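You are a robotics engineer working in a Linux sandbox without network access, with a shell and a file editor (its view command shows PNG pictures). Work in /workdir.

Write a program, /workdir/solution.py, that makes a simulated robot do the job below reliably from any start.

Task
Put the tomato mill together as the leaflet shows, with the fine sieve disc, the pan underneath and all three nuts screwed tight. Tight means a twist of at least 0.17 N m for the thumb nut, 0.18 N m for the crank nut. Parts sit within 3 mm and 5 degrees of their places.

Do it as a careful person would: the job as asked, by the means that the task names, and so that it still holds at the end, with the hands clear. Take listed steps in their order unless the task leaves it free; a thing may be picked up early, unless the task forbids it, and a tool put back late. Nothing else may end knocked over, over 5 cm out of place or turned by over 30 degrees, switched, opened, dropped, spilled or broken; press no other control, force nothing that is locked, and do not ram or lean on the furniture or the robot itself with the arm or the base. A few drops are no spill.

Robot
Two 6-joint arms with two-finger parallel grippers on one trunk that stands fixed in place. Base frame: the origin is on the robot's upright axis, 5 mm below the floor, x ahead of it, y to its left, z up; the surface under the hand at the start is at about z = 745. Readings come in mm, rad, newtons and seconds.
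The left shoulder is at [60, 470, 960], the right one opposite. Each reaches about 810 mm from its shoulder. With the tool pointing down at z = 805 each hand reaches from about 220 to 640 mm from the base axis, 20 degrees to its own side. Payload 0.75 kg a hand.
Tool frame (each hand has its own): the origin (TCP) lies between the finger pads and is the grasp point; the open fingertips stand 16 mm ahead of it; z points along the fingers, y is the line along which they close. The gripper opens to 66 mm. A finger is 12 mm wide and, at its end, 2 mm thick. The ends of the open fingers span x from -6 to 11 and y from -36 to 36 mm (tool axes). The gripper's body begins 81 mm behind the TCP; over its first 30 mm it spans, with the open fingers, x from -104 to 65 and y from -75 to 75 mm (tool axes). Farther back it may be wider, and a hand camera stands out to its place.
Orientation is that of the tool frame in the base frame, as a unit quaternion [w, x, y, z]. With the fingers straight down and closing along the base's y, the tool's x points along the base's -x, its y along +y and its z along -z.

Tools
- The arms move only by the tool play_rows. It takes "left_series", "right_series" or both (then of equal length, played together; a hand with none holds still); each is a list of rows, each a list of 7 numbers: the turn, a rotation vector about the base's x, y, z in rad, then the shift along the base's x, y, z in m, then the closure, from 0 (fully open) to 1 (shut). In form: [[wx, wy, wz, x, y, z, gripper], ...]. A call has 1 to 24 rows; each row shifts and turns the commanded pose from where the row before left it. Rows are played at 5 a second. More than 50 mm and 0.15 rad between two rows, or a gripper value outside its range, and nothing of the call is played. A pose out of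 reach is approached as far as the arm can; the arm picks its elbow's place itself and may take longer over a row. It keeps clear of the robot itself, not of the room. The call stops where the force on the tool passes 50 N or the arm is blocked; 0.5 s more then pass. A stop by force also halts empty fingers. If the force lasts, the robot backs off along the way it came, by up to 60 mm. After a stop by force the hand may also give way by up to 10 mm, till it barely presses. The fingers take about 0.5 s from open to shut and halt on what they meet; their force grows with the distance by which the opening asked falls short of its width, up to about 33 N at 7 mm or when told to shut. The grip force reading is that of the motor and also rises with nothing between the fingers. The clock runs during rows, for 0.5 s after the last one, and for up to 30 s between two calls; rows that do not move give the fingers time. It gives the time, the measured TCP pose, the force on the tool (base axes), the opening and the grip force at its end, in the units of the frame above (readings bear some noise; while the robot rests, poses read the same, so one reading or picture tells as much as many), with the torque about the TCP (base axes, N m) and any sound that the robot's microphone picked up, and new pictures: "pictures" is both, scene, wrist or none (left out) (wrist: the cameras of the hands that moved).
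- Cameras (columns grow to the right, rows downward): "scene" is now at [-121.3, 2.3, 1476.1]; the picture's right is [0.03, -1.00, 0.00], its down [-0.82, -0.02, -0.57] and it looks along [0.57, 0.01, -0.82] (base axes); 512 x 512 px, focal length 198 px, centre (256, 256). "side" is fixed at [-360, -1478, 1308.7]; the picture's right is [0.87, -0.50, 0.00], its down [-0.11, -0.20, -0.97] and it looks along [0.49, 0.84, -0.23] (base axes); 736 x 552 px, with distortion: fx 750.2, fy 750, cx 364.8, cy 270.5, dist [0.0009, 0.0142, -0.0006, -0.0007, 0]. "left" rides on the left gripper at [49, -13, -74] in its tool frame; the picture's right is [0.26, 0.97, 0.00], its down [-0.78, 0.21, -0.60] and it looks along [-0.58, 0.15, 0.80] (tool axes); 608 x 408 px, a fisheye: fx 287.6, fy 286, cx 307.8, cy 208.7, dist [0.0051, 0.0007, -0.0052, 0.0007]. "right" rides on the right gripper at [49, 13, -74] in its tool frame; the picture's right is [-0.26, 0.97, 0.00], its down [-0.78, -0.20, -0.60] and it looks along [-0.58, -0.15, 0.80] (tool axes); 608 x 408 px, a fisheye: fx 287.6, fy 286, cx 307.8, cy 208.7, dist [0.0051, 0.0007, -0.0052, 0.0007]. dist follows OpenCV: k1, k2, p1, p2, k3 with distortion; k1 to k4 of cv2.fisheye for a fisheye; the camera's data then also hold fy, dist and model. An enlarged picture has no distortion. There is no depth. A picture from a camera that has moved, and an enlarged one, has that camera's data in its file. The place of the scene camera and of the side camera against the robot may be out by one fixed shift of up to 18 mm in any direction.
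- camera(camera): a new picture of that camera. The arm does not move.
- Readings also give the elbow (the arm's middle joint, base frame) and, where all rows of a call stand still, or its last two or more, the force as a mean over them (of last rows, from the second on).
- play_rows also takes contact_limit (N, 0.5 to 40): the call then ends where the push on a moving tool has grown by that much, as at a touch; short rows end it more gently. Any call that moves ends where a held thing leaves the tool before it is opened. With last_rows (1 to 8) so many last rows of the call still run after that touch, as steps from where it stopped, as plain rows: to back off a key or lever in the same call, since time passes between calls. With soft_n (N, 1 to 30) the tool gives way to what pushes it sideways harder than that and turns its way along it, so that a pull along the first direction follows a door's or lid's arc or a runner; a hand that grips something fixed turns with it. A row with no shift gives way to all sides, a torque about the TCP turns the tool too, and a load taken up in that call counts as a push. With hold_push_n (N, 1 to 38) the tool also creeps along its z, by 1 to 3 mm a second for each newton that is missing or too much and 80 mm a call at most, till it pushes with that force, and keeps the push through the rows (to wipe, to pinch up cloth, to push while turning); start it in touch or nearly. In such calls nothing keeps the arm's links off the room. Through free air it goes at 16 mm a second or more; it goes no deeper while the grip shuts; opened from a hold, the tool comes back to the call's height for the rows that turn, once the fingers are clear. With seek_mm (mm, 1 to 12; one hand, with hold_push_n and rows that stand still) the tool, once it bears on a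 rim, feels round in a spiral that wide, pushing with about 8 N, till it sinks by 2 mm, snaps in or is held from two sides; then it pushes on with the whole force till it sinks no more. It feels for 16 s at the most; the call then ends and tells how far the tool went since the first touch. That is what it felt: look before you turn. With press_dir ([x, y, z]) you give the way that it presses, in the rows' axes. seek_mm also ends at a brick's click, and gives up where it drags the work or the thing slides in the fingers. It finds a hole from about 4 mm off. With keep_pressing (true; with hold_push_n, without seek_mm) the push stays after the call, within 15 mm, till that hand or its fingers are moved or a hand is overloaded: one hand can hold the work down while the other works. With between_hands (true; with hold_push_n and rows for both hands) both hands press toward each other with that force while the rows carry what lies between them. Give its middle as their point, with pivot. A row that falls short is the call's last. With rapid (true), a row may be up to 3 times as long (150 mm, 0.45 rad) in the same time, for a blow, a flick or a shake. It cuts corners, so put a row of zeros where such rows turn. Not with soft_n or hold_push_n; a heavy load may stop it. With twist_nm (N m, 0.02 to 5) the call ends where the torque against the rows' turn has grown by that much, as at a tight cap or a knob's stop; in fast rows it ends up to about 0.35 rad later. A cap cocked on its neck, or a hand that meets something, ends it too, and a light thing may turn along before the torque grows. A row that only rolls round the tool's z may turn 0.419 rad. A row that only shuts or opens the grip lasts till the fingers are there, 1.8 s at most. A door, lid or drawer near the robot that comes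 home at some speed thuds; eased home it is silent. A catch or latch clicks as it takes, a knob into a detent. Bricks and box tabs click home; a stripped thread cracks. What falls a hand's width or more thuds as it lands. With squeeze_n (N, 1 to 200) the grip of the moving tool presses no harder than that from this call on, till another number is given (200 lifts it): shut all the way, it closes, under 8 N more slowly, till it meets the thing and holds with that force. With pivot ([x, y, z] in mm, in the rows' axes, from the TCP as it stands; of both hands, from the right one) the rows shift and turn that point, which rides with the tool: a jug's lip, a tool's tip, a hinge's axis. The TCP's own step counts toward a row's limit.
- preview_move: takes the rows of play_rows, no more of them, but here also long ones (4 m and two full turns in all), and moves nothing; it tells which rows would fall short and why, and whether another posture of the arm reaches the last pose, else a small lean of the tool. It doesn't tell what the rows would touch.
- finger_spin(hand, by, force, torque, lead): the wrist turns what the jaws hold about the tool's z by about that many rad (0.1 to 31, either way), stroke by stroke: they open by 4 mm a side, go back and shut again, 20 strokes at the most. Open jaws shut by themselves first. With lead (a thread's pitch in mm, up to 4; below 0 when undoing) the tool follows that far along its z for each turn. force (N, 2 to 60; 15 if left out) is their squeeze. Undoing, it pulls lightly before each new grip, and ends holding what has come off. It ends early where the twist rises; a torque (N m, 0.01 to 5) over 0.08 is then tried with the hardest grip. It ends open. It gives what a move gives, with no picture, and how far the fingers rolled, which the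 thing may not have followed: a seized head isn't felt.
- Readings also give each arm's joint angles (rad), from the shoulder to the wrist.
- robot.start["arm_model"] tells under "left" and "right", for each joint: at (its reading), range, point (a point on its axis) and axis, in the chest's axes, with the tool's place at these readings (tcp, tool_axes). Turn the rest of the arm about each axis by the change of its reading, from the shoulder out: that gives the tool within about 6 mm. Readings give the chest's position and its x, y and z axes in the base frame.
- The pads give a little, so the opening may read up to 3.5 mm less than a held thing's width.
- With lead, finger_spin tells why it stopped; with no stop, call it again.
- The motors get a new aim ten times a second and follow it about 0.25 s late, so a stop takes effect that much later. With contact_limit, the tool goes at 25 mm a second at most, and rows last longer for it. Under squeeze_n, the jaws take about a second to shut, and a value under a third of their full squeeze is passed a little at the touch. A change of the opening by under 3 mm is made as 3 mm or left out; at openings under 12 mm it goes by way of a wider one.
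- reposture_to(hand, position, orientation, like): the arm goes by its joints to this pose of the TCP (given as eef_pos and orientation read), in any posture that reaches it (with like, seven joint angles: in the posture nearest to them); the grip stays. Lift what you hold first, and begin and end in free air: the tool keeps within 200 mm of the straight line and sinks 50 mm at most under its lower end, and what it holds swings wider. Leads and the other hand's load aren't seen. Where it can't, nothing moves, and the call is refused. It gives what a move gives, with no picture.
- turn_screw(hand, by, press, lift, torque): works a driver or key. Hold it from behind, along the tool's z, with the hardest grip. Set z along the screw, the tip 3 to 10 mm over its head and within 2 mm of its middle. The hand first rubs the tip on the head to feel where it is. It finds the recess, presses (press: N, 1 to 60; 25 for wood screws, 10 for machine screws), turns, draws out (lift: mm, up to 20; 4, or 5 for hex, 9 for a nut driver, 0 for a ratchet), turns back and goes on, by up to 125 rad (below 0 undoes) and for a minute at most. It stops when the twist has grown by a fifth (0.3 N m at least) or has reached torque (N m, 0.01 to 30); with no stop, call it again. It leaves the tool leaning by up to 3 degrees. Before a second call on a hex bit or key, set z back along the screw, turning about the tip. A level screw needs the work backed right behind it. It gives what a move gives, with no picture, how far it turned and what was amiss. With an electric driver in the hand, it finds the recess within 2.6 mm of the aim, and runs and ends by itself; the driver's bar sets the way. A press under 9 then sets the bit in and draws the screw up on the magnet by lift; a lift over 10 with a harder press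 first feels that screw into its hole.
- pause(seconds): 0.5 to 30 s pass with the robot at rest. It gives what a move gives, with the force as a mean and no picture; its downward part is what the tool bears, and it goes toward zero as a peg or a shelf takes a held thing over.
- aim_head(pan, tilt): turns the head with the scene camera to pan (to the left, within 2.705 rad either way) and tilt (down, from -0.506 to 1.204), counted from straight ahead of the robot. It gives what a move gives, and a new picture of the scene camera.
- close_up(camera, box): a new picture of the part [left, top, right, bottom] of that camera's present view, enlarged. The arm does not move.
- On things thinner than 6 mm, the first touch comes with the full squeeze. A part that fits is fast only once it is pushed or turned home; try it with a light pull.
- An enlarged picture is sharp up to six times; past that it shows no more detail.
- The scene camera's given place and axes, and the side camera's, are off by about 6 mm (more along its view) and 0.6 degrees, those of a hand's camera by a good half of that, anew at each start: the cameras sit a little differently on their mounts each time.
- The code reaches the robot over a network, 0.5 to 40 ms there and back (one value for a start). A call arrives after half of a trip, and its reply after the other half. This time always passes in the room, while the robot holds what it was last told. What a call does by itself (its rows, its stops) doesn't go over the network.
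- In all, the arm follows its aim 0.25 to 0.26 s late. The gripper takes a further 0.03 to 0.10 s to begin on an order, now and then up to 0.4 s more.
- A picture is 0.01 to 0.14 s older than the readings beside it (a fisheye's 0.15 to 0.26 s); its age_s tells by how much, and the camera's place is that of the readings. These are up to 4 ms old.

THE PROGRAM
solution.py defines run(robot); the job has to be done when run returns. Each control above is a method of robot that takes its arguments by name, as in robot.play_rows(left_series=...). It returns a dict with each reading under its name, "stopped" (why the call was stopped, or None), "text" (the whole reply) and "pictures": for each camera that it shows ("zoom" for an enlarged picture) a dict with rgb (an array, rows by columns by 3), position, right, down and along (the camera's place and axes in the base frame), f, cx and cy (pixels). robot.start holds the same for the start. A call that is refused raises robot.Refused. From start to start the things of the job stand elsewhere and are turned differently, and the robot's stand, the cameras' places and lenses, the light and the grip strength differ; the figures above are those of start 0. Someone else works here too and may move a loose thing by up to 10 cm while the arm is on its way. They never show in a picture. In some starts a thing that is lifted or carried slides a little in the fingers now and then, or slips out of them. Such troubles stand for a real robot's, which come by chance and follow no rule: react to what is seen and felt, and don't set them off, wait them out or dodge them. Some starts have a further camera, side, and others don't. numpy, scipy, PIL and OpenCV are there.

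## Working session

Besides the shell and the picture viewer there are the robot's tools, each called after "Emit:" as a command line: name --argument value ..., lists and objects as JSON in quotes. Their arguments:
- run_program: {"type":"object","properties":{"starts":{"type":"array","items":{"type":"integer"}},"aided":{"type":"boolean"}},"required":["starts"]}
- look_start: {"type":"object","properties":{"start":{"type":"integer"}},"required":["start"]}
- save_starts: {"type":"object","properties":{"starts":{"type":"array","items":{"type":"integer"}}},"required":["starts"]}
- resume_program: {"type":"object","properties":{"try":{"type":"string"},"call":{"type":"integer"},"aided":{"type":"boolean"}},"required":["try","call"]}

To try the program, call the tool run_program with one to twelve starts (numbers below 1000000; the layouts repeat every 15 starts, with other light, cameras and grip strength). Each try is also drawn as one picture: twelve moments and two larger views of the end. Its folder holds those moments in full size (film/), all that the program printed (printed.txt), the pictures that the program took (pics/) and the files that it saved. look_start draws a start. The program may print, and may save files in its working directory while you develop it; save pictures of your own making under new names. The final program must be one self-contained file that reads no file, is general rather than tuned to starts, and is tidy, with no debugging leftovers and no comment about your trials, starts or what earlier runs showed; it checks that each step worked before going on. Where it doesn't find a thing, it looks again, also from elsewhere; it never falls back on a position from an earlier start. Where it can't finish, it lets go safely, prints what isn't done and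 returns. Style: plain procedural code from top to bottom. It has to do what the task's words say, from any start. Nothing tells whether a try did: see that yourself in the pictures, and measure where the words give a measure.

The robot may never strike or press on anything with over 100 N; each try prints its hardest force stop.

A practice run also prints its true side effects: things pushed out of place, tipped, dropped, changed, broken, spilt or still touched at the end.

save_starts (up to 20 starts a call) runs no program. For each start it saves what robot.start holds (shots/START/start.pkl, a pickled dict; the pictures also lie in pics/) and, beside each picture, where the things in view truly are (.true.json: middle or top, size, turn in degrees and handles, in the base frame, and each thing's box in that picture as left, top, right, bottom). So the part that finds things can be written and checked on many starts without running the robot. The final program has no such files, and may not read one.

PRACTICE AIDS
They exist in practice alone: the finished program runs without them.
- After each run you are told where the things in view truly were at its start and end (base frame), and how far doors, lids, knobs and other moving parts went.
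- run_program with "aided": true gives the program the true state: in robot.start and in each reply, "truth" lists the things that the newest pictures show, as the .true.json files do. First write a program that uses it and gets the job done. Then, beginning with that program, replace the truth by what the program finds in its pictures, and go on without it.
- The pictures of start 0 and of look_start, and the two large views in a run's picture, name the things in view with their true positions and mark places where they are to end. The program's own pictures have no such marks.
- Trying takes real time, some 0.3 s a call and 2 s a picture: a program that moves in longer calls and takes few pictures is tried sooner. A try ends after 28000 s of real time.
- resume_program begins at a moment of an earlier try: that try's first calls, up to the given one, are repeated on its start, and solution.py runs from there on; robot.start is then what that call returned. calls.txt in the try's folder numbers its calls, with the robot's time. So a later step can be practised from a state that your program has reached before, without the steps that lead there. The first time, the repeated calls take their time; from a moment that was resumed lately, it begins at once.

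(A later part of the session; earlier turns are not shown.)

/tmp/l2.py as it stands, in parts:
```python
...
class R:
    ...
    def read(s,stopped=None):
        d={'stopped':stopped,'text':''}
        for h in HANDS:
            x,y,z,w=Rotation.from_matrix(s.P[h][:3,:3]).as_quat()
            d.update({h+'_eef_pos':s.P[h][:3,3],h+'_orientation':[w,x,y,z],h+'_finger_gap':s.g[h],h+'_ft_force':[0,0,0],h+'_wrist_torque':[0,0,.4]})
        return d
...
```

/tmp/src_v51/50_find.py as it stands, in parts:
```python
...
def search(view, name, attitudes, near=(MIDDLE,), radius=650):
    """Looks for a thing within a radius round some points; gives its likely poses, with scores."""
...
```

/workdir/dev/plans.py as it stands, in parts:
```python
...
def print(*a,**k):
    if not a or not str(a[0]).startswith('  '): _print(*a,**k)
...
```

Emit:
run_program --starts '[33,47,49,53,54,55,56,57,60,61,62,65]' --aided true

```text
start 33: the program ran to its end; ended at 1802 s after 1565 calls; force stops 0; side effects: mill crank is still touched; picture: runs/051_start33/film.png
truly, at the start (base frame, mm): mill frame middle [519.0, 34.0, 818.0], turned -90.0 degrees; catch pan middle [561.0, 381.0, 766.0], turned -90.0 degrees; fine sieve disc middle [475.0, 242.0, 753.0], turned -90.0 degrees; paddle rotor middle [567.0, -179.0, 799.0], turned -89.0 degrees; coil spring middle [593.0, -313.0, 761.0], turned -89.0 degrees; cross bar middle [467.0, -233.0, 758.0], turned -89.0 degrees; crank middle [544.0, -276.0, 763.0], turned -89.0 degrees; thumb nut middle [404.0, -162.0, 751.0], turned -89.0 degrees; thumb nut middle [405.0, -229.0, 751.0], turned -89.0 degrees; crank nut middle [406.0, -301.0, 752.0], turned -89.0 degrees; crank board middle [501.0, -233.0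, 748.0], turned -89.0 degrees; checked towel middle [509.0, -568.0, 757.0], its own corners [[481.0, -560.0, 736.0], [603.0, -513.0, 736.0], [613.0, -602.0, 736.0], [366.0, -668.0, 736.0]], 23% lying open
truly, at the end (base frame, mm): mill frame middle [287.0, -57.0, 818.0], turned 171.0 degrees; catch pan middle [293.0, -20.0, 765.0], turned 171.0 degrees; fine sieve disc middle [287.0, -57.0, 819.0], turned -135.0 degrees; paddle rotor middle [286.0, -56.0, 866.0], turned 168.0 degrees; coil spring middle [287.0, -56.0, 865.0], turned 179.0 degrees; cross bar middle [287.0, -57.0, 886.0], turned 170.0 degrees; crank middle [290.0, -27.0, 914.0], turned 174.0 degrees; thumb nut middle [374.0, -72.0, 897.0], turned -3.0 degrees; thumb nut middle [200.0, -43.0, 897.0], turned 9.0 degrees; crank nut middle [286.0, -56.0, 914.0], turned -41.0 degrees; crank board middle [502.0, -234.0, 748.0], turned -89.0 degrees; pan board middle [546.0, 311.0, 739.0], turned -90.0 degrees; coarse sieve disc middle [618.0, 241.0, 755.0], turned -90.0 degrees
Trying again, as the pan is not where it was expected.
The thumb nut is tight: the wrist reads 0.33 N m.
The thumb nut is tight: the wrist reads 0.33 N m.
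The crank nut is tight: the wrist reads 0.33 N m.
The crank nut is tight: the wrist reads 0.32 N m.
real 3397 cpu 201

start 47: the program ran to its end; ended at 1865 s after 1525 calls; force stops 0; side effects: mill crank is still touched; picture: runs/051_start47/film.png
truly, at the start (base frame, mm): mill frame middle [585.0, 72.0, 816.0], turned -92.0 degrees; catch pan middle [546.0, 431.0, 766.0], turned -86.0 degrees; fine sieve disc middle [469.0, 276.0, 753.0], turned -86.0 degrees; paddle rotor middle [627.0, -131.0, 798.0], turned -81.0 degrees; coil spring middle [672.0, -258.0, 760.0], turned -81.0 degrees; cross bar middle [538.0, -198.0, 757.0], turned -81.0 degrees; crank middle [619.0, -228.0, 763.0], turned -81.0 degrees; thumb nut middle [466.0, -138.0, 750.0], turned -81.0 degrees; thumb nut middle [476.0, -204.0, 750.0], turned -81.0 degrees; crank nut middle [488.0, -274.0, 752.0], turned -81.0 degrees; checked towel middle [558.0, -524.0, 756.0], its own corners [[529.0, -518.0, 735.0], [648.0, -462.0, 735.0], [664.0, -551.0, 735.0], [421.0, -633.0, 735.0]], 23% lying open; pan board middle [535.0, 355.0, 739.0], turned -86.0 degrees; coarse sieve disc middle [613.0, 285.0, 755.0], turned -86.0 degrees
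truly, at the end (base frame, mm): mill frame middle [288.0, -52.0, 816.0], turned 172.0 degrees; catch pan middle [292.0, -14.0, 765.0], turned 171.0 degrees; fine sieve disc middle [287.0, -52.0, 818.0], turned -133.0 degrees; paddle rotor middle [286.0, -51.0, 864.0], turned 169.0 degrees; coil spring middle [287.0, -51.0, 862.0], turned -165.0 degrees; cross bar middle [287.0, -51.0, 884.0], turned 172.0 degrees; crank middle [289.0, -21.0, 910.0], turned 174.0 degrees; thumb nut middle [201.0, -40.0, 894.0], turned -127.0 degrees; thumb nut middle [374.0, -64.0, 894.0], turned -139.0 degrees; crank nut middle [287.0, -50.0, 911.0], turned -178.0 degrees; crank board middle [570.0, -193.0, 747.0], turned -81.0 degrees
The thumb nut is tight: the wrist reads 0.32 N m.
The thumb nut is tight: the wrist reads 0.32 N m.
The crank nut is tight: the wrist reads 0.33 N m.
The crank nut is tight: the wrist reads 0.32 N m.
real 3496 cpu 168

start 49: the program ran to its end; ended at 1974 s after 1711 calls; force stops 0; side effects: mill crank is still touched; picture: runs/051_start49/film.png
truly, at the start (base frame, mm): mill frame middle [618.0, 81.0, 823.0], turned -104.0 degrees; catch pan middle [629.0, 422.0, 772.0], turned -96.0 degrees; fine sieve disc middle [538.0, 290.0, 759.0], turned -96.0 degrees; paddle rotor middle [613.0, -138.0, 804.0], turned -91.0 degrees; coil spring middle [634.0, -271.0, 766.0], turned -91.0 degrees; cross bar middle [512.0, -189.0, 763.0], turned -91.0 degrees; crank middle [587.0, -233.0, 769.0], turned -91.0 degrees; thumb nut middle [452.0, -117.0, 756.0], turned -91.0 degrees; thumb nut middle [451.0, -183.0, 756.0], turned -91.0 degrees; crank nut middle [449.0, -254.0, 758.0], turned -91.0 degrees; crank board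 middle [545.0, -189.0, 753.0], turned -91.0 degrees
truly, at the end (base frame, mm): mill frame middle [287.0, -60.0, 823.0], turned 168.0 degrees; catch pan middle [294.0, -23.0, 771.0], turned 168.0 degrees; fine sieve disc middle [287.0, -60.0, 824.0], turned -133.0 degrees; paddle rotor middle [287.0, -59.0, 870.0], turned 164.0 degrees; coil spring middle [288.0, -59.0, 869.0], turned -160.0 degrees; cross bar middle [288.0, -59.0, 890.0], turned 168.0 degrees; crank middle [293.0, -29.0, 916.0], turned 169.0 degrees; thumb nut middle [202.0, -41.0, 900.0], turned 147.0 degrees; thumb nut middle [373.0, -78.0, 900.0], turned 144.0 degrees; crank nut middle [288.0, -57.0, 918.0], turned 77.0 degrees; crank board middle [545.0, -189.0, 753.0], turned -91.0 degrees
The thumb nut is tight: the wrist reads 0.29 N m.
The thumb nut is tight: the wrist reads 0.29 N m.
The crank nut is tight: the wrist reads 0.34 N m.
The crank nut is tight: the wrist reads 0.31 N m.
real 3910 cpu 202

start 53: the program ran to its end; ended at 1943 s after 1628 calls; force stops 0; side effects: mill crank is still touched; picture: runs/051_start53/film.png
truly, at the start (base frame, mm): mill frame middle [509.0, -12.0, 819.0], turned -96.0 degrees; catch pan middle [573.0, 339.0, 768.0], turned -92.0 degrees; fine sieve disc middle [488.0, 203.0, 754.0], turned -92.0 degrees; paddle rotor middle [602.0, -211.0, 800.0], turned -93.0 degrees; coil spring middle [618.0, -348.0, 761.0], turned -93.0 degrees; cross bar middle [496.0, -258.0, 758.0], turned -93.0 degrees; crank middle [571.0, -307.0, 764.0], turned -93.0 degrees; thumb nut middle [438.0, -182.0, 751.0], turned -93.0 degrees; thumb nut middle [434.0, -250.0, 751.0], turned -93.0 degrees; crank nut middle [429.0,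 -323.0, 752.0], turned -93.0 degrees; crank board middle [530.0, -260.0, 748.0], turned -93.0 degrees; pan board middle [557.0, 270.0, 740.0], turned -92.0 degrees; coarse sieve disc middle [622.0, 198.0, 756.0], turned -92.0 degrees
truly, at the end (base frame, mm): mill frame middle [284.0, -58.0, 819.0], turned -179.0 degrees; catch pan middle [282.0, -19.0, 766.0], turned -179.0 degrees; fine sieve disc middle [283.0, -58.0, 821.0], turned -129.0 degrees; paddle rotor middle [284.0, -58.0, 868.0], turned -176.0 degrees; coil spring middle [284.0, -57.0, 866.0], turned -166.0 degrees; cross bar middle [285.0, -58.0, 888.0], turned -179.0 degrees; crank middle [280.0, -27.0, 916.0], turned -172.0 degrees; thumb nut middle [195.0, -60.0, 899.0], turned -125.0 degrees; thumb nut middle [374.0, -56.0, 899.0], turned -151.0 degrees; crank nut middle [284.0, -57.0, 917.0], turned 146.0 degrees; crank board middle [530.0, -262.0, 748.0], turned -94.0 degrees; pan board middle [557.0, 270.0, 740.0], turned -92.0 degrees; coarse sieve disc middle [622.0, 198.0, 756.0], turned -92.0 degrees
Trying again, as the pan does not sit in its place.
Trying again, as the disc is not where it was expected.
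The thumb nut is tight: the wrist reads 0.32 N m.
The thumb nut is tight: the wrist reads 0.33 N m.
The crank nut is tight: the wrist reads 0.32 N m.
The crank nut is tight: the wrist reads 0.32 N m.
real 3894 cpu 174

start 54: the program ran to its end; ended at 1811 s after 1507 calls; force stops 0; side effects: mill crank is still touched; picture: runs/051_start54/film.png
truly, at the start (base frame, mm): mill frame middle [526.0, 62.0, 822.0], turned -93.0 degrees; catch pan middle [550.0, 414.0, 770.0], turned -88.0 degrees; fine sieve disc middle [468.0, 259.0, 757.0], turned -88.0 degrees; paddle rotor middle [609.0, -138.0, 803.0], turned -88.0 degrees; coil spring middle [636.0, -272.0, 765.0], turned -88.0 degrees; cross bar middle [509.0, -193.0, 761.0], turned -88.0 degrees; crank middle [587.0, -234.0, 767.0], turned -88.0 degrees; thumb nut middle [445.0, -123.0, 755.0], turned -88.0 degrees; thumb nut middle [447.0, -190.0, 755.0], turned -88.0 degrees; crank nut middle [449.0, -262.0, 756.0], turned -88.0 degrees; checked towel middle [535.0, -542.0, 760.0], its own corners [[506.0, -536.0, 739.0], [627.0, -483.0, 739.0], [640.0, -573.0, 739.0], [396.0, -648.0, 739.0]], 23% lying open
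truly, at the end (base frame, mm): mill frame middle [282.0, -56.0, 822.0], turned 173.0 degrees; catch pan middle [287.0, -18.0, 769.0], turned 173.0 degrees; fine sieve disc middle [282.0, -55.0, 823.0], turned -136.0 degrees; paddle rotor middle [281.0, -55.0, 870.0], turned 172.0 degrees; coil spring middle [281.0, -55.0, 869.0], turned -158.0 degrees; cross bar middle [282.0, -55.0, 890.0], turned 173.0 degrees; crank middle [283.0, -25.0, 918.0], turned 176.0 degrees; thumb nut middle [194.0, -44.0, 901.0], turned -50.0 degrees; thumb nut middle [369.0, -67.0, 901.0], turned -75.0 degrees; crank nut middle [281.0, -54.0, 919.0], turned -101.0 degrees; crank board middle [544.0, -193.0, 752.0], turned -88.0 degrees
Trying again, as the pan does not sit in its place.
The thumb nut is tight: the wrist reads 0.33 N m.
The thumb nut is tight: the wrist reads 0.32 N m.
The crank nut is tight: the wrist reads 0.32 N m.
The crank nut is tight: the wrist reads 0.40 N m.
real 3404 cpu 177

start 55: the program ran to its end; ended at 1912 s after 1527 calls; force stops 0; side effects: mill crank is still touched; picture: runs/051_start55/film.png
truly, at the start (base frame, mm): mill frame middle [547.0, 6.0, 824.0], turned -88.0 degrees; catch pan middle [589.0, 349.0, 772.0], turned -92.0 degrees; fine sieve disc middle [504.0, 203.0, 759.0], turned -92.0 degrees; paddle rotor middle [639.0, -221.0, 805.0], turned -93.0 degrees; coil spring middle [657.0, -356.0, 767.0], turned -93.0 degrees; cross bar middle [537.0, -269.0, 763.0], turned -93.0 degrees; crank middle [611.0, -315.0, 769.0], turned -93.0 degrees; thumb nut middle [478.0, -194.0, 757.0], turned -93.0 degrees; thumb nut middle [475.0, -261.0, 757.0], turned -93.0 degrees; crank nut middle [471.0, -332.0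, 758.0], turned -93.0 degrees; crank board middle [570.0, -270.0, 754.0], turned -93.0 degrees; checked towel middle [510.0, -602.0, 763.0], its own corners [[482.0, -594.0, 741.0], [606.0, -550.0, 741.0], [613.0, -640.0, 741.0], [364.0, -698.0, 742.0]], 23% lying open; coarse sieve disc middle [638.0, 199.0, 761.0], turned -92.0 degrees; pan board middle [572.0, 275.0, 745.0], turned -92.0 degrees
truly, at the end (base frame, mm): mill frame middle [294.0, -56.0, 824.0], turned 170.0 degrees; catch pan middle [301.0, -19.0, 771.0], turned 169.0 degrees; fine sieve disc middle [294.0, -55.0, 825.0], turned -133.0 degrees; paddle rotor middle [294.0, -55.0, 871.0], turned 166.0 degrees; coil spring middle [293.0, -55.0, 870.0], turned 160.0 degrees; cross bar middle [294.0, -55.0, 891.0], turned 170.0 degrees; crank middle [298.0, -26.0, 919.0], turned 172.0 degrees; thumb nut middle [207.0, -40.0, 902.0], turned 176.0 degrees; thumb nut middle [380.0, -71.0, 902.0], turned 169.0 degrees; crank nut middle [294.0, -55.0, 920.0], turned 173.0 degrees; pan board middle [572.0, 275.0, 745.0], turned -92.0 degrees; coarse sieve disc middle [638.0, 199.0, 761.0], turned -92.0 degrees; crank board middle [571.0, -270.0, 754.0], turned -93.0 degrees
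Trying again, as the pan does not sit in its place.
The thumb nut is tight: the wrist reads 0.36 N m.
The thumb nut is tight: the wrist reads 0.32 N m.
The crank nut is tight: the wrist reads 0.34 N m.
The crank nut is tight: the wrist reads 0.32 N m.
real 3436 cpu 204

start 56: the program ran to its end; ended at 1842 s after 1453 calls; force stops 1, the hardest at 50 N; side effects: mill crank is still touched; picture: runs/051_start56/film.png
truly, at the start (base frame, mm): mill frame middle [589.0, -2.0, 825.0], turned -93.0 degrees; catch pan middle [594.0, 345.0, 774.0], turned -92.0 degrees; fine sieve disc middle [508.0, 196.0, 761.0], turned -92.0 degrees; paddle rotor middle [580.0, -213.0, 806.0], turned -97.0 degrees; coil spring middle [589.0, -348.0, 768.0], turned -97.0 degrees; cross bar middle [474.0, -253.0, 765.0], turned -97.0 degrees; crank middle [545.0, -305.0, 771.0], turned -97.0 degrees; thumb nut middle [421.0, -175.0, 758.0], turned -97.0 degrees; thumb nut middle [413.0, -242.0, 758.0], turned -97.0 degrees; crank nut middle [405.0, -313.0, 760.0], turned -97.0 degrees; crank board middle [508.0, -257.0, 755.0], turned -97.0 degrees; pan board middle [577.0, 269.0, 747.0], turned -92.0 degrees; coarse sieve disc middle [641.0, 190.0, 763.0], turned -92.0 degrees
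truly, at the end (base frame, mm): mill frame middle [292.0, -42.0, 825.0], turned 165.0 degrees; catch pan middle [301.0, -6.0, 773.0], turned 165.0 degrees; fine sieve disc middle [292.0, -41.0, 826.0], turned -133.0 degrees; paddle rotor middle [292.0, -41.0, 873.0], turned 164.0 degrees; coil spring middle [292.0, -41.0, 871.0], turned 172.0 degrees; cross bar middle [292.0, -42.0, 893.0], turned 165.0 degrees; crank middle [299.0, -13.0, 920.0], turned 166.0 degrees; thumb nut middle [207.0, -20.0, 903.0], turned 129.0 degrees; thumb nut middle [377.0, -65.0, 903.0], turned 97.0 degrees; crank nut middle [292.0, -41.0, 921.0], turned 99.0 degrees; crank board middle [510.0, -259.0, 755.0], turned -96.0 degrees; coarse sieve disc middle [636.0, 197.0, 763.0], turned -96.0 degrees; pan board middle [576.0, 281.0, 747.0], turned -96.0 degrees
Trying again, as the left arm stopped: stopped in row 18 (left hand): the force on the tool passed its limit at 50 N (the readings are from after the stop); the commanded pose is now the measured one.
The thumb nut is tight: the wrist reads 0.33 N m.
The thumb nut is tight: the wrist reads 0.33 N m.
The crank nut is tight: the wrist reads 0.32 N m.
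The crank nut is tight: the wrist reads 0.36 N m.
real 3311 cpu 201

start 57: the program ran to its end; ended at 1965 s after 1583 calls; force stops 0; side effects: mill crank is still touched; picture: runs/051_start57/film.png
truly, at the start (base frame, mm): mill frame middle [637.0, 63.0, 833.0], turned -92.0 degrees; catch pan middle [625.0, 417.0, 780.0], turned -94.0 degrees; fine sieve disc middle [526.0, 277.0, 767.0], turned -94.0 degrees; paddle rotor middle [614.0, -142.0, 814.0], turned -92.0 degrees; coil spring middle [634.0, -280.0, 775.0], turned -92.0 degrees; cross bar middle [509.0, -192.0, 771.0], turned -92.0 degrees; crank middle [586.0, -239.0, 777.0], turned -92.0 degrees; thumb nut middle [448.0, -116.0, 764.0], turned -92.0 degrees; thumb nut middle [446.0, -185.0, 764.0], turned -92.0 degrees; crank nut middle [443.0, -258.0, 766.0], turned -92.0 degrees; crank board middle [544.0, -193.0, 762.0], turned -92.0 degrees; pan board middle [604.0, 345.0, 753.0], turned -94.0 degrees
truly, at the end (base frame, mm): mill frame middle [287.0, -59.0, 833.0], turned 170.0 degrees; catch pan middle [294.0, -22.0, 779.0], turned 170.0 degrees; fine sieve disc middle [286.0, -59.0, 835.0], turned -137.0 degrees; paddle rotor middle [286.0, -59.0, 883.0], turned 165.0 degrees; coil spring middle [286.0, -58.0, 881.0], turned -170.0 degrees; cross bar middle [286.0, -59.0, 903.0], turned 170.0 degrees; crank middle [291.0, -29.0, 932.0], turned 171.0 degrees; thumb nut middle [376.0, -75.0, 914.0], turned -87.0 degrees; thumb nut middle [198.0, -43.0, 914.0], turned -42.0 degrees; crank nut middle [286.0, -59.0, 932.0], turned -116.0 degrees; crank board middle [545.0, -193.0, 762.0], turned -92.0 degrees
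Trying again, as the left arm stopped: stopped in row 9 (left hand): the held thing left the tool; the commanded pose is now the measured one.
Trying again, as the pan does not sit in its place.
The thumb nut is tight: the wrist reads 0.39 N m.
Trying again, as the thumb nut is not where it was expected.
The thumb nut is tight: the wrist reads 0.35 N m.
The crank nut is tight: the wrist reads 0.32 N m.
The crank nut is tight: the wrist reads 0.33 N m.
real 3650 cpu 232

start 60: the program ran to its end; ended at 1901 s after 1577 calls; force stops 0; side effects: mill crank is still touched; picture: runs/051_start60/film.png
truly, at the start (base frame, mm): mill frame middle [499.0, 21.0, 828.0], turned -89.0 degrees; catch pan middle [554.0, 367.0, 778.0], turned -89.0 degrees; fine sieve disc middle [475.0, 216.0, 765.0], turned -89.0 degrees; paddle rotor middle [616.0, -200.0, 809.0], turned -99.0 degrees; coil spring middle [619.0, -335.0, 771.0], turned -99.0 degrees; cross bar middle [510.0, -236.0, 768.0], turned -99.0 degrees; crank middle [578.0, -290.0, 774.0], turned -99.0 degrees; thumb nut middle [460.0, -156.0, 761.0], turned -99.0 degrees; thumb nut middle [449.0, -222.0, 761.0], turned -99.0 degrees; crank nut middle [438.0, -292.0, 763.0], turned -99.0 degrees; crank board middle [542.0, -241.0, 758.0], turned -99.0 degrees; pan board middle [541.0, 292.0, 750.0], turned -89.0 degrees; coarse sieve disc middle [610.0, 218.0, 766.0], turned -89.0 degrees
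truly, at the end (base frame, mm): mill frame middle [284.0, -57.0, 828.0], turned 173.0 degrees; catch pan middle [290.0, -21.0, 776.0], turned 173.0 degrees; fine sieve disc middle [284.0, -56.0, 829.0], turned -127.0 degrees; paddle rotor middle [284.0, -56.0, 876.0], turned 171.0 degrees; coil spring middle [284.0, -56.0, 874.0], turned -179.0 degrees; cross bar middle [284.0, -57.0, 895.0], turned 173.0 degrees; crank middle [286.0, -27.0, 923.0], turned 176.0 degrees; thumb nut middle [198.0, -46.0, 906.0], turned 168.0 degrees; thumb nut middle [371.0, -67.0, 906.0], turned 147.0 degrees; crank nut middle [284.0, -56.0, 923.0], turned 80.0 degrees; crank board middle [542.0, -242.0, 758.0], turned -99.0 degrees; coarse sieve disc middle [610.0, 218.0, 766.0], turned -89.0 degrees; pan board middle [541.0, 292.0, 750.0], turned -89.0 degrees
Trying again, as the pan does not sit in its place.
The thumb nut is tight: the wrist reads 0.35 N m.
The thumb nut is tight: the wrist reads 0.33 N m.
The crank nut is tight: the wrist reads 0.32 N m.
The crank nut is tight: the wrist reads 0.33 N m.
real 3591 cpu 164

start 61: the program ran to its end; ended at 2359 s after 1812 calls; force stops 0; side effects: mill crank is still touched; picture: runs/051_start61/film.png
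truly, at the start (base frame, mm): mill frame middle [609.0, 85.0, 830.0], turned -84.0 degrees; catch pan middle [565.0, 436.0, 778.0], turned -86.0 degrees; fine sieve disc middle [487.0, 281.0, 765.0], turned -86.0 degrees; paddle rotor middle [621.0, -135.0, 811.0], turned -95.0 degrees; coil spring middle [633.0, -271.0, 773.0], turned -95.0 degrees; cross bar middle [516.0, -178.0, 770.0], turned -95.0 degrees; crank middle [588.0, -228.0, 775.0], turned -95.0 degrees; thumb nut middle [461.0, -101.0, 763.0], turned -95.0 degrees; thumb nut middle [455.0, -168.0, 763.0], turned -95.0 degrees; crank nut middle [448.0, -240.0, 764.0], turned -95.0 degrees; crank board middle [550.0, -182.0, 760.0], turned -95.0 degrees
truly, at the end (base frame, mm): mill frame middle [295.0, -44.0, 830.0], turned 168.0 degrees; catch pan middle [302.0, -8.0, 777.0], turned 168.0 degrees; fine sieve disc middle [295.0, -44.0, 832.0], turned -121.0 degrees; paddle rotor middle [295.0, -43.0, 879.0], turned -18.0 degrees; coil spring middle [294.0, -43.0, 877.0], turned 147.0 degrees; cross bar middle [296.0, -43.0, 898.0], turned 168.0 degrees; crank middle [301.0, -13.0, 926.0], turned 168.0 degrees; thumb nut middle [381.0, -63.0, 909.0], turned -160.0 degrees; thumb nut middle [208.0, -25.0, 909.0], turned 176.0 degrees; crank nut middle [295.0, -42.0, 927.0], turned 137.0 degrees; crank board middle [549.0, -182.0, 760.0], turned -95.0 degrees
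Trying again, as the pan slid in the fingers.
Trying again, as the left arm stopped: stopped in row 5 (left hand): the held thing left the tool; the commanded pose is now the measured one.
Trying again, as the right arm stopped: stopped in row 7 (right hand): the held thing left the tool; the commanded pose is now the measured one.
Trying again, as the rotor had to be laid out anew.
Trying again, as the rotor is not where it was expected.
The thumb nut is tight: the wrist reads 0.32 N m.
The thumb nut is tight: the wrist reads 0.33 N m.
The crank nut is tight: the wrist reads 0.33 N m.
The crank nut is tight: the wrist reads 0.33 N m.
real 4056 cpu 332

start 62: the program ran to its end; ended at 1856 s after 1538 calls; force stops 0; side effects: mill crank is still touched; picture: runs/051_start62/film.png
truly, at the start (base frame, mm): mill frame middle [585.0, 72.0, 816.0], turned -92.0 degrees; catch pan middle [546.0, 432.0, 766.0], turned -86.0 degrees; fine sieve disc middle [469.0, 276.0, 753.0], turned -86.0 degrees; paddle rotor middle [627.0, -131.0, 798.0], turned -81.0 degrees; coil spring middle [672.0, -258.0, 760.0], turned -81.0 degrees; cross bar middle [538.0, -198.0, 757.0], turned -81.0 degrees; crank middle [619.0, -228.0, 763.0], turned -81.0 degrees; thumb nut middle [466.0, -138.0, 750.0], turned -81.0 degrees; thumb nut middle [476.0, -204.0, 750.0], turned -81.0 degrees; crank nut middle [488.0, -274.0, 752.0], turned -81.0 degrees; crank board middle [571.0, -193.0, 747.0], turned -81.0 degrees; pan board middle [535.0, 356.0, 739.0], turned -86.0 degrees; coarse sieve disc middle [613.0, 285.0, 755.0], turned -86.0 degrees
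truly, at the end (base frame, mm): mill frame middle [282.0, -54.0, 816.0], turned 175.0 degrees; catch pan middle [284.0, -17.0, 765.0], turned 175.0 degrees; fine sieve disc middle [282.0, -53.0, 818.0], turned -133.0 degrees; paddle rotor middle [281.0, -52.0, 864.0], turned 170.0 degrees; coil spring middle [282.0, -53.0, 862.0], turned -168.0 degrees; cross bar middle [282.0, -53.0, 884.0], turned 175.0 degrees; crank middle [283.0, -24.0, 911.0], turned 176.0 degrees; thumb nut middle [195.0, -46.0, 894.0], turned -127.0 degrees; thumb nut middle [368.0, -62.0, 894.0], turned -138.0 degrees; crank nut middle [281.0, -52.0, 911.0], turned 175.0 degrees; crank board middle [569.0, -193.0, 747.0], turned -80.0 degrees
The thumb nut is tight: the wrist reads 0.32 N m.
The thumb nut is tight: the wrist reads 0.32 N m.
The crank nut is tight: the wrist reads 0.33 N m.
The crank nut is tight: the wrist reads 0.32 N m.
real 3644 cpu 180

start 65: the program ran to its end; ended at 2336 s after 2063 calls; force stops 0; side effects: mill crank is still touched; picture: runs/051_start65/film.png
truly, at the start (base frame, mm): mill frame middle [523.0, -68.0, 823.0], turned -98.0 degrees; catch pan middle [605.0, 281.0, 770.0], turned -99.0 degrees; fine sieve disc middle [496.0, 143.0, 756.0], turned -99.0 degrees; paddle rotor middle [564.0, -278.0, 804.0], turned -101.0 degrees; coil spring middle [563.0, -419.0, 765.0], turned -101.0 degrees; cross bar middle [452.0, -312.0, 761.0], turned -101.0 degrees; crank middle [521.0, -370.0, 767.0], turned -101.0 degrees; thumb nut middle [403.0, -227.0, 754.0], turned -101.0 degrees; thumb nut middle [390.0, -295.0, 754.0], turned -101.0 degrees; crank nut middle [376.0, -368.0, 756.0], turned -101.0 degrees; crank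 board middle [486.0, -318.0, 751.0], turned -101.0 degrees; checked towel middle [416.0, -657.0, 759.0], its own corners [[389.0, -645.0, 738.0], [517.0, -616.0, 738.0], [513.0, -706.0, 738.0], [259.0, -735.0, 738.0]], 23% lying open
truly, at the end (base frame, mm): mill frame middle [306.0, -46.0, 823.0], turned 171.0 degrees; catch pan middle [312.0, -9.0, 769.0], turned 170.0 degrees; fine sieve disc middle [307.0, -45.0, 825.0], turned -138.0 degrees; paddle rotor middle [306.0, -45.0, 873.0], turned 169.0 degrees; coil spring middle [306.0, -45.0, 872.0], turned 178.0 degrees; cross bar middle [307.0, -45.0, 894.0], turned 171.0 degrees; crank middle [309.0, -14.0, 922.0], turned 175.0 degrees; thumb nut middle [216.0, -32.0, 905.0], turned 1.0 degrees; thumb nut middle [396.0, -61.0, 905.0], turned -73.0 degrees; crank nut middle [306.0, -45.0, 923.0], turned -66.0 degrees; pan board middle [579.0, 207.0, 742.0], turned -99.0 degrees; coarse sieve disc middle [641.0, 121.0, 757.0], turned -99.0 degrees; crank board middle [486.0, -317.0, 751.0], turned -100.0 degrees
Trying again, as the left arm stopped: stopped in row 9 (left hand): the held thing left the tool; the commanded pose is now the measured one.
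Trying again, as the left arm stopped: stopped in row 23 (left hand): the held thing left the tool; the commanded pose is now the measured one.
Trying again, as the left arm stopped: stopped in row 18 (left hand): the held thing left the tool; the commanded pose is now the measured one.
Trying again, as the right arm stopped: stopped in row 1 (right hand): the held thing left the tool; the commanded pose is now the measured one.
The thumb nut is tight: the wrist reads 0.34 N m.
Trying again, as the thumb nut is not where it was expected.
Trying again, as the thumb nut is not where it was expected.
The thumb nut is tight: the wrist reads 0.32 N m.
The crank nut is tight: the wrist reads 0.32 N m.
The crank nut is tight: the wrist reads 0.31 N m.
real 4739 cpu 183
```

```bash
cd /workdir && cat > /tmp/a51.py <<'E'
import glob,re,numpy as np,sys
for d in sorted(glob.glob('runs/%s_start*'%sys.argv[1])):
    L=open(d+'/out.txt').read().split('\n')
    print('==',d[5:],end=' ')
    out=[]
    for l in L:
        m=re.search(r'TIGHTEN (\[.*\]) (\S+)',l)
        if m: t=eval(m.group(1)); out.append('%.2frad(%d)'%(float(m.group(2)),len(t)))
        if 'is tight' in l: out.append('|')
    print(' '.join(out))
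    for l in L:
        m=re.search(r'(UNDO|OVER) (\w+) nut (\[.*\])(.*)',l)
        if m:
            t=np.array(eval(m.group(3))); print('   ',m.group(1),m.group(2),[round(float(t[i:i+3].mean()),2) for i in range(0,len(t)-1,3)],m.group(4),end='')
        m=re.search(r'YAW (end|undone|overdone).* crank-mill (\S+) crank-rotor (\S+) nut-rotor (\S+) A (\S+) B (\S+)',l)
        if m: print('   ',m.group(1),'c-m',m.group(2),'c-r',m.group(3),'n',m.group(4),'B',m.group(6))
E
python3 /tmp/a51.py 051
```

```text
== 051_start33 1.01rad(59) 0.03rad(4) | 0.40rad(27) | 0.23rad(16) | 1.46rad(90) |
    end c-m 0.0 c-r 6.0 n 163.0 B -171.0
    UNDO thumb [0.09, 0.24, 0.23, 0.18, 0.19, 0.15]     undone c-m 0.0 c-r 6.0 n 164.0 B -164.0
    OVER thumb [0.06, 0.11, 0.17, 0.2, 0.26, 0.29, 0.35, 0.34, 0.28]      overdone c-m 0.0 c-r 7.0 n 164.0 B -174.0
    UNDO crank [0.11, 0.19, 0.18, 0.22, 0.24, 0.23, 0.24]     undone c-m 4.0 c-r 5.0 n 168.0 B -174.0
    OVER crank [0.05, 0.27, 0.3, 0.3, 0.32, 0.3, 0.33, 0.32, 0.27]      overdone c-m 2.0 c-r 6.0 n 151.0 B -174.0
== 051_start47 0.20rad(17) | 0.50rad(31) | 0.39rad(29) | 1.28rad(80) |
    end c-m 0.0 c-r 5.0 n 33.0 B 54.0
    UNDO thumb [0.15, 0.21, 0.19, 0.12, 0.11, 0.11]     undone c-m 0.0 c-r 5.0 n 33.0 B 56.0
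    OVER thumb [0.17, 0.33, 0.33, 0.33, 0.3, 0.23, 0.17, 0.13]      overdone c-m 0.0 c-r 5.0 n 33.0 B 49.0
    UNDO crank [0.09, 0.17, 0.22, 0.17, 0.22, 0.21]     undone c-m 6.0 c-r 5.0 n 34.0 B 49.0
    OVER crank [0.05, 0.24, 0.31, 0.27, 0.29, 0.34, 0.35, 0.33, 0.33]      overdone c-m 2.0 c-r 5.0 n 13.0 B 49.0
== 051_start49 0.65rad(38) 0.74rad(43) | 1.43rad(77) 0.92rad(52) | 0.68rad(43) | 2.10rad(131) |
    end c-m -1.0 c-r 6.0 n -80.0 B -24.0
    UNDO thumb [0.12, 0.2, 0.2, 0.17, 0.14, 0.1]     undone c-m -1.0 c-r 6.0 n -79.0 B -22.0
    OVER thumb [0.12, 0.15, 0.11, 0.07, 0.08, 0.19, 0.27, 0.27]      overdone c-m -1.0 c-r 6.0 n -79.0 B -24.0
    UNDO crank [0.1, 0.13, 0.15, 0.14, 0.09]     undone c-m 5.0 c-r 5.0 n -79.0 B -24.0
    OVER crank [0.16, 0.28, 0.28, 0.29, 0.3, 0.24, 0.14, 0.22]      overdone c-m 1.0 c-r 5.0 n -88.0 B -24.0
== 051_start53 0.16rad(14) | 0.24rad(18) | 0.26rad(19) | 1.70rad(104) |
    end c-m 3.0 c-r 4.0 n -18.0 B 31.0
    UNDO thumb [0.13, 0.25, 0.22, 0.23, 0.23, 0.23]     undone c-m 2.0 c-r 4.0 n -17.0 B 37.0
    OVER thumb [0.09, 0.23, 0.27, 0.29, 0.32, 0.37, 0.34, 0.22]      overdone c-m 3.0 c-r 4.0 n -17.0 B 28.0
    UNDO crank [0.13, 0.15, 0.17, 0.2, 0.24, 0.24]     undone c-m 10.0 c-r 3.0 n -16.0 B 28.0
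    OVER crank [0.09, 0.28, 0.31, 0.32, 0.36, 0.33, 0.38, 0.39, 0.41]      overdone c-m 7.0 c-r 4.0 n -38.0 B 28.0
== 051_start54 0.06rad(6) | 0.45rad(33) | 0.01rad(4) | 1.12rad(65) |
    end c-m -1.0 c-r 4.0 n 107.0 B 117.0
    UNDO thumb [0.1, 0.24, 0.26, 0.24, 0.23, 0.28]     undone c-m -1.0 c-r 4.0 n 107.0 B 123.0
    OVER thumb [0.06, 0.28, 0.37, 0.38, 0.39, 0.33, 0.28, 0.2, 0.23]      overdone c-m -1.0 c-r 4.0 n 107.0 B 112.0
    UNDO crank [0.09, 0.16, 0.18, 0.21, 0.21, 0.22]     undone c-m 5.0 c-r 4.0 n 111.0 B 112.0
    OVER crank [0.11, 0.24, 0.27, 0.27, 0.25, 0.27, 0.26, 0.26, 0.29]      overdone c-m 3.0 c-r 4.0 n 87.0 B 112.0
== 051_start55 0.19rad(15) | 0.50rad(34) | 0.42rad(27) | 0.26rad(18) |
    end c-m 0.0 c-r 5.0 n 26.0 B 0.0
    UNDO thumb [0.13, 0.23, 0.24, 0.23, 0.2, 0.19]     undone c-m 0.0 c-r 5.0 n 26.0 B 2.0
    OVER thumb [0.16, 0.22, 0.23, 0.21, 0.15, 0.11, 0.19, 0.29, 0.36]      overdone c-m 0.0 c-r 5.0 n 26.0 B -1.0
    UNDO crank [0.09, 0.13, 0.13, 0.12, 0.12, 0.13]     undone c-m 2.0 c-r 5.0 n 33.0 B -1.0
    OVER crank [0.1, 0.12, 0.14, 0.16, 0.16, 0.13, 0.17, 0.14]      overdone c-m 2.0 c-r 6.0 n 7.0 B -1.0
== 051_start56 0.12rad(10) | 0.16rad(13) | 0.14rad(12) | 0.82rad(44) |
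    end c-m 0.0 c-r 3.0 n -46.0 B -53.0
    UNDO thumb [0.09, 0.27, 0.31, 0.26, 0.25, 0.24]     undone c-m 1.0 c-r 3.0 n -46.0 B -45.0
    OVER thumb [0.08, 0.26, 0.27, 0.35, 0.4, 0.45, 0.55, 0.58, 0.6]      overdone c-m 0.0 c-r 2.0 n -46.0 B -68.0
    UNDO crank [0.07, 0.14, 0.13, 0.13, 0.14, 0.11]     undone c-m 2.0 c-r 3.0 n -39.0 B -68.0
    OVER crank [0.12, 0.18, 0.19, 0.19, 0.22, 0.22, 0.22, 0.22]      overdone c-m 1.0 c-r 2.0 n -65.0 B -68.0
== 051_start57 0.20rad(16) | 0.07rad(7) | 0.10rad(9) | 1.26rad(77) |
    end c-m 1.0 c-r 6.0 n 98.0 B 113.0
    UNDO thumb [0.1, 0.19, 0.18, 0.2, 0.1, 0.14]     undone c-m 1.0 c-r 6.0 n 97.0 B 114.0
    OVER thumb [0.13, 0.38, 0.41, 0.44, 0.51, 0.46, 0.44, 0.22]      overdone c-m 1.0 c-r 6.0 n 98.0 B 103.0
    UNDO crank [0.05, 0.2, 0.21, 0.23, 0.24, 0.23]     undone c-m 4.0 c-r 5.0 n 100.0 B 103.0
    OVER crank [0.07, 0.25, 0.31, 0.3, 0.33, 0.3, 0.36, 0.37, 0.4]      overdone c-m 1.0 c-r 6.0 n 79.0 B 103.0
== 051_start60 0.30rad(23) | 0.31rad(23) | 0.22rad(19) | 1.69rad(97) |
    end c-m -3.0 c-r 5.0 n -70.0 B -21.0
    UNDO thumb [0.14, 0.28, 0.27, 0.26, 0.25, 0.24]     undone c-m -3.0 c-r 5.0 n -70.0 B -15.0
    OVER thumb [0.08, 0.24, 0.29, 0.32, 0.36, 0.4, 0.44, 0.44, 0.39]      overdone c-m -3.0 c-r 5.0 n -70.0 B -26.0
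    UNDO crank [0.06, 0.18, 0.17, 0.2, 0.12, 0.16]     undone c-m 7.0 c-r 5.0 n -69.0 B -26.0
    OVER crank [0.09, 0.23, 0.27, 0.25, 0.25, 0.3, 0.29, 0.31, 0.3]      overdone c-m 3.0 c-r 5.0 n -91.0 B -26.0
== 051_start61 0.20rad(17) | 0.14rad(12) | 0.33rad(22) | 1.03rad(60) |
    end c-m 2.0 c-r 4.0 n 154.0 B 46.0
    UNDO thumb [0.11, 0.23, 0.26, 0.23, 0.21, 0.17]     undone c-m 2.0 c-r 3.0 n 154.0 B 53.0
    OVER thumb [0.13, 0.25, 0.29, 0.36, 0.44, 0.47, 0.53, 0.58, 0.59]      overdone c-m 2.0 c-r 3.0 n 154.0 B 32.0
    UNDO crank [0.09, 0.22, 0.2, 0.19, 0.18, 0.18]     undone c-m 2.0 c-r 3.0 n 161.0 B 32.0
    OVER crank [0.13, 0.2, 0.22, 0.43, 0.6, 0.56, 0.5, 0.51, 0.43]      overdone c-m -1.0 c-r 5.0 n 155.0 B 32.0
== 051_start62 0.22rad(16) | 0.61rad(40) | 0.18rad(16) | 1.84rad(111) |
    end c-m -1.0 c-r 6.0 n 6.0 B 49.0
    UNDO thumb [0.09, 0.08, 0.06, 0.07, 0.11, 0.14]     undone c-m -1.0 c-r 6.0 n 6.0 B 50.0
    OVER thumb [0.21, 0.31, 0.27, 0.29, 0.23, 0.18, 0.13, 0.1]      overdone c-m -1.0 c-r 7.0 n 7.0 B 47.0
    UNDO crank [0.04, 0.09, 0.06, 0.04, 0.08, 0.12]     undone c-m 7.0 c-r 6.0 n 7.0 B 47.0
    OVER crank [0.06, 0.23, 0.29, 0.28, 0.22, 0.22, 0.24, 0.25]      overdone c-m 1.0 c-r 6.0 n 5.0 B 47.0
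== 051_start65 0.91rad(51) 0.04rad(5) | 0.98rad(55) 1.00rad(53) 0.96rad(51) 0.45rad(26) | 0.54rad(35) | 1.90rad(112) 1.01rad(62) |
    end c-m 3.0 c-r 7.0 n 126.0 B 116.0
    UNDO thumb [0.05, 0.11, 0.09, 0.09, 0.05, 0.1]     undone c-m 3.0 c-r 7.0 n 126.0 B 116.0
    OVER thumb [0.11, 0.18, 0.12, 0.07, 0.05, 0.05, 0.11, 0.2]      overdone c-m 3.0 c-r 7.0 n 126.0 B 116.0
    UNDO crank [0.09, 0.15, 0.14, 0.16, 0.16, 0.17]     undone c-m 6.0 c-r 6.0 n 126.0 B 116.0
    OVER crank [0.05, 0.21, 0.25, 0.23, 0.19, 0.17, 0.14, 0.21, 0.28]      overdone c-m 4.0 c-r 6.0 n 125.0 B 116.0
```

```bash
cd /workdir && for r in runs/044_* runs/045_* runs/051_*; do echo -n "$r: "; grep -E "YAW (before hold|held|end)" $r/out.txt | sed -E 's/.*YAW (before hold|held|end) crank-mill (\S+) crank-rotor (\S+).*/\1 \2 \3;/' | sed 's/\.0//g' | paste -sd' '; done; python3 /tmp/e43.py | cut -c1-220; for s in 54 55 56 61; do grep TIGHTEN runs/051_start$s/out.txt | tail -2 | cut -c1-600; done
```

```text
runs/044_start54: end -3 2;
runs/044_start55: end -1 2;
runs/044_start59: end -3 3;
runs/044_start62: end 1 5;
runs/045_start33: before hold -10 0; held 0 0; end -4 2;
runs/045_start46: before hold -13 0; held -2 0; end -1 4;
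runs/045_start47: before hold -16 0; held 1 0; end -1 3;
runs/045_start49: before hold -8 0; held 2 0; end 1 3;
runs/045_start55: before hold -13 0; held 2 0; end 2 5;
runs/045_start57: before hold -15 0; held 0 0; end -1 2;
runs/045_start62: before hold -17 0; held 0 0; end 0 5;
runs/051_start33: before hold -13 0; held 1 0; before hold -1 4; held 0 5; end 0 6;
runs/051_start47: before hold -16 0; held 0 0; before hold 1 4; held 1 5; end 0 5;
runs/051_start49: before hold -13 -1; held 0 0; before hold 1 5; held 2 5; end -1 6;
runs/051_start53: before hold -8 0; held 2 1; before hold 4 3; held 5 3; end 3 4;
runs/051_start54: before hold -11 0; held 0 0; before hold 0 3; held 1 4; end -1 4;
runs/051_start55: before hold -13 0; held 1 1; before hold 1 5; held 1 5; end 0 5;
runs/051_start56: before hold -13 0; held 0 1; before hold 0 2; held 2 3; end 0 3;
runs/051_start57: before hold -13 0; held 0 1; before hold 0 5; held 1 5; end 1 6;
runs/051_start60: before hold -12 0; held 1 0; before hold 3 5; held 0 4; end -3 5;
runs/051_start61: before hold -12 0; held 0 0; before hold 2 3; held 3 3; end 2 4;
runs/051_start62: before hold -12 0; held 0 3; before hold 1 5; held 0 5; end -1 6;
runs/051_start65: before hold -15 0; held 0 3; before hold 2 5; held 3 5; end 3 7;
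53 1.013 [1,38,-53,-1] [0,0,2] [0,0,49,-4] [1,-1,47] [0,0,69,0] [0,29,97,-2] [-89,0,80] [89,0,80] [0,0,98] crank-rotor 2
54 1.005 [-1,37,-53,1] [0,0,1] [0,1,48,-9] [0,0,47] [0,1,68,0] [2,30,96,-5] [-88,1,79] [88,0,79] [0,1,96] crank-rotor 4
55 0.997 [1,36,-53,0] [0,-1,1] [0,0,47,-7] [0,0,46] [0,0,67,0] [1,29,95,-2] [-87,-1,78] [88,0,78] [0,0,96] crank-rotor 5
56 1.000 [0,36,-52,0] [0,-1,1] [-1,-1,48,-4] [0,-1,46] [0,-1,68,0] [2,28,95,-3] [-88,-1,78] [88,0,78] [0,-1,96] crank-rotor 1
59 0.979 [1,37,-51,-1] [-1,-1,2] [-1,0,47,-5] [-2,-1,46] [0,0,67,0] [0,28,94,0] [-87,0,77] [86,-1,77] [-1,0,95] crank-rotor 5
60 0.993 [0,38,-52,0] [0,0,1] [0,0,47,-3] [1,0,46] [1,0,67,0] [0,29,95,0] [-87,0,78] [87,0,78] [0,0,95] crank-rotor 3
61 1.002 [-1,38,-53,0] [-1,-1,2] [-1,0,48,-95] [-1,-1,47] [0,0,68,0] [1,29,96,-2] [88,1,79] [-88,0,79] [-1,0,97] crank-rotor 3
62 0.988 [-2,38,-51,0] [-1,0,2] [-1,1,48,-7] [0,0,46] [0,0,68,0] [0,29,95,-2] [-87,-1,78] [87,1,78] [-1,1,95] crank-rotor 5
63 1.006 [1,37,-53,0] [0,-1,1] [0,0,48,-6] [1,1,47] [1,0,68,-1] [2,31,95,-3] [-88,0,79] [89,-1,79] [1,2,97] crank-rotor 3
64 0.992 [1,37,-52,0] [0,-1,1] [1,-1,47,-5] [0,-1,46] [1,0,67,0] [2,29,94,-2] [-87,0,77] [87,0,77] [1,0,95] crank-rotor 3
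65 1.036 [-1,40,-54,0] [0,0,2] [0,0,50,-6] [0,0,49] [0,0,71,0] [2,30,100,-3] [91,0,82] [-91,0,82] [0,0,100] crank-rotor 3
66 0.997 [0,37,-52,0] [-1,-1,1] [-1,0,47,-6] [-1,1,46] [0,1,67,0] [1,29,95,-4] [-88,0,78] [87,0,78] [0,0,96] crank-rotor 2
1197   TIGHTEN [0.19, 0.29, 0.3, 0.37] 0.012 24.0
1308   TIGHTEN [0.11, 0.15, 0.06, 0.12, 0.12, 0.15, 0.14, 0.13, 0.12, 0.13, 0.16, 0.08, 0.13, 0.11, 0.16, 0.12, 0.09, 0.17, 0.14, 0.14, 0.2, 0.12, 0.2, 0.16, 0.18, 0.15, 0.16, 0.22, 0.23, 0.15, 0.19, 0.12, 0.15, 0.2, 0.09, 0.23, 0.15, 0.19, 0.18, 0.21, 0.24, 0.17, 0.23, 0.16, 0.23, 0.21, 0.19, 0.19, 0.23, 0.22, 0.18, 0.21, 0.24, 0.22, 0.16, 0.21, 0.21, 0.22, 0.24, 0.23, 0.24, 0.28, 0.18, 0.34, 0.48] 1.12 24.0
1276   TIGHTEN [0.11, 0.14, 0.16, 0.16, 0.16, 0.2, 0.19, 0.21, 0.18, 0.25, 0.24, 0.22, 0.25, 0.24, 0.2, 0.2, 0.24, 0.19, 0.19, 0.2, 0.23, 0.24, 0.27, 0.27, 0.34, 0.33, 0.35] 0.423 23.5
1340   TIGHTEN [0.19, 0.14, 0.16, 0.12, 0.22, 0.21, 0.2, 0.24, 0.25, 0.27, 0.23, 0.26, 0.3, 0.27, 0.32, 0.31, 0.32, 0.33] 0.257 23.5
1164   TIGHTEN [0.18, 0.21, 0.22, 0.25, 0.22, 0.24, 0.23, 0.28, 0.24, 0.32, 0.36, 0.29] 0.141 23.6
1253   TIGHTEN [0.05, 0.04, 0.04, 0.05, 0.06, 0.06, 0.07, 0.03, 0.08, 0.08, 0.12, 0.06, 0.08, 0.08, 0.07, 0.08, 0.12, 0.06, 0.09, 0.1, 0.11, 0.07, 0.08, 0.12, 0.11, 0.07, 0.1, 0.15, 0.14, 0.14, 0.12, 0.13, 0.13, 0.1, 0.12, 0.17, 0.14, 0.15, 0.2, 0.2, 0.29, 0.31, 0.34, 0.42] 0.821 23.6
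1504   TIGHTEN [0.06, 0.12, 0.12, 0.14, 0.16, 0.17, 0.17, 0.19, 0.18, 0.23, 0.24, 0.23, 0.25, 0.23, 0.22, 0.3, 0.24, 0.32, 0.31, 0.3, 0.34, 0.35] 0.326 24.2
1611   TIGHTEN [0.07, 0.13, 0.11, 0.12, 0.09, 0.1, 0.07, 0.15, 0.12, 0.12, 0.1, 0.13, 0.11, 0.15, 0.06, 0.19, 0.17, 0.17, 0.16, 0.2, 0.13, 0.14, 0.14, 0.13, 0.2, 0.15, 0.18, 0.13, 0.2, 0.17, 0.19, 0.21, 0.22, 0.2, 0.21, 0.2, 0.19, 0.23, 0.19, 0.19, 0.23, 0.24, 0.2, 0.25, 0.24, 0.27, 0.24, 0.24, 0.22, 0.24, 0.2, 0.25, 0.24, 0.2, 0.23, 0.23, 0.33, 0.26, 0.35, 0.39] 1.028 23.8
```

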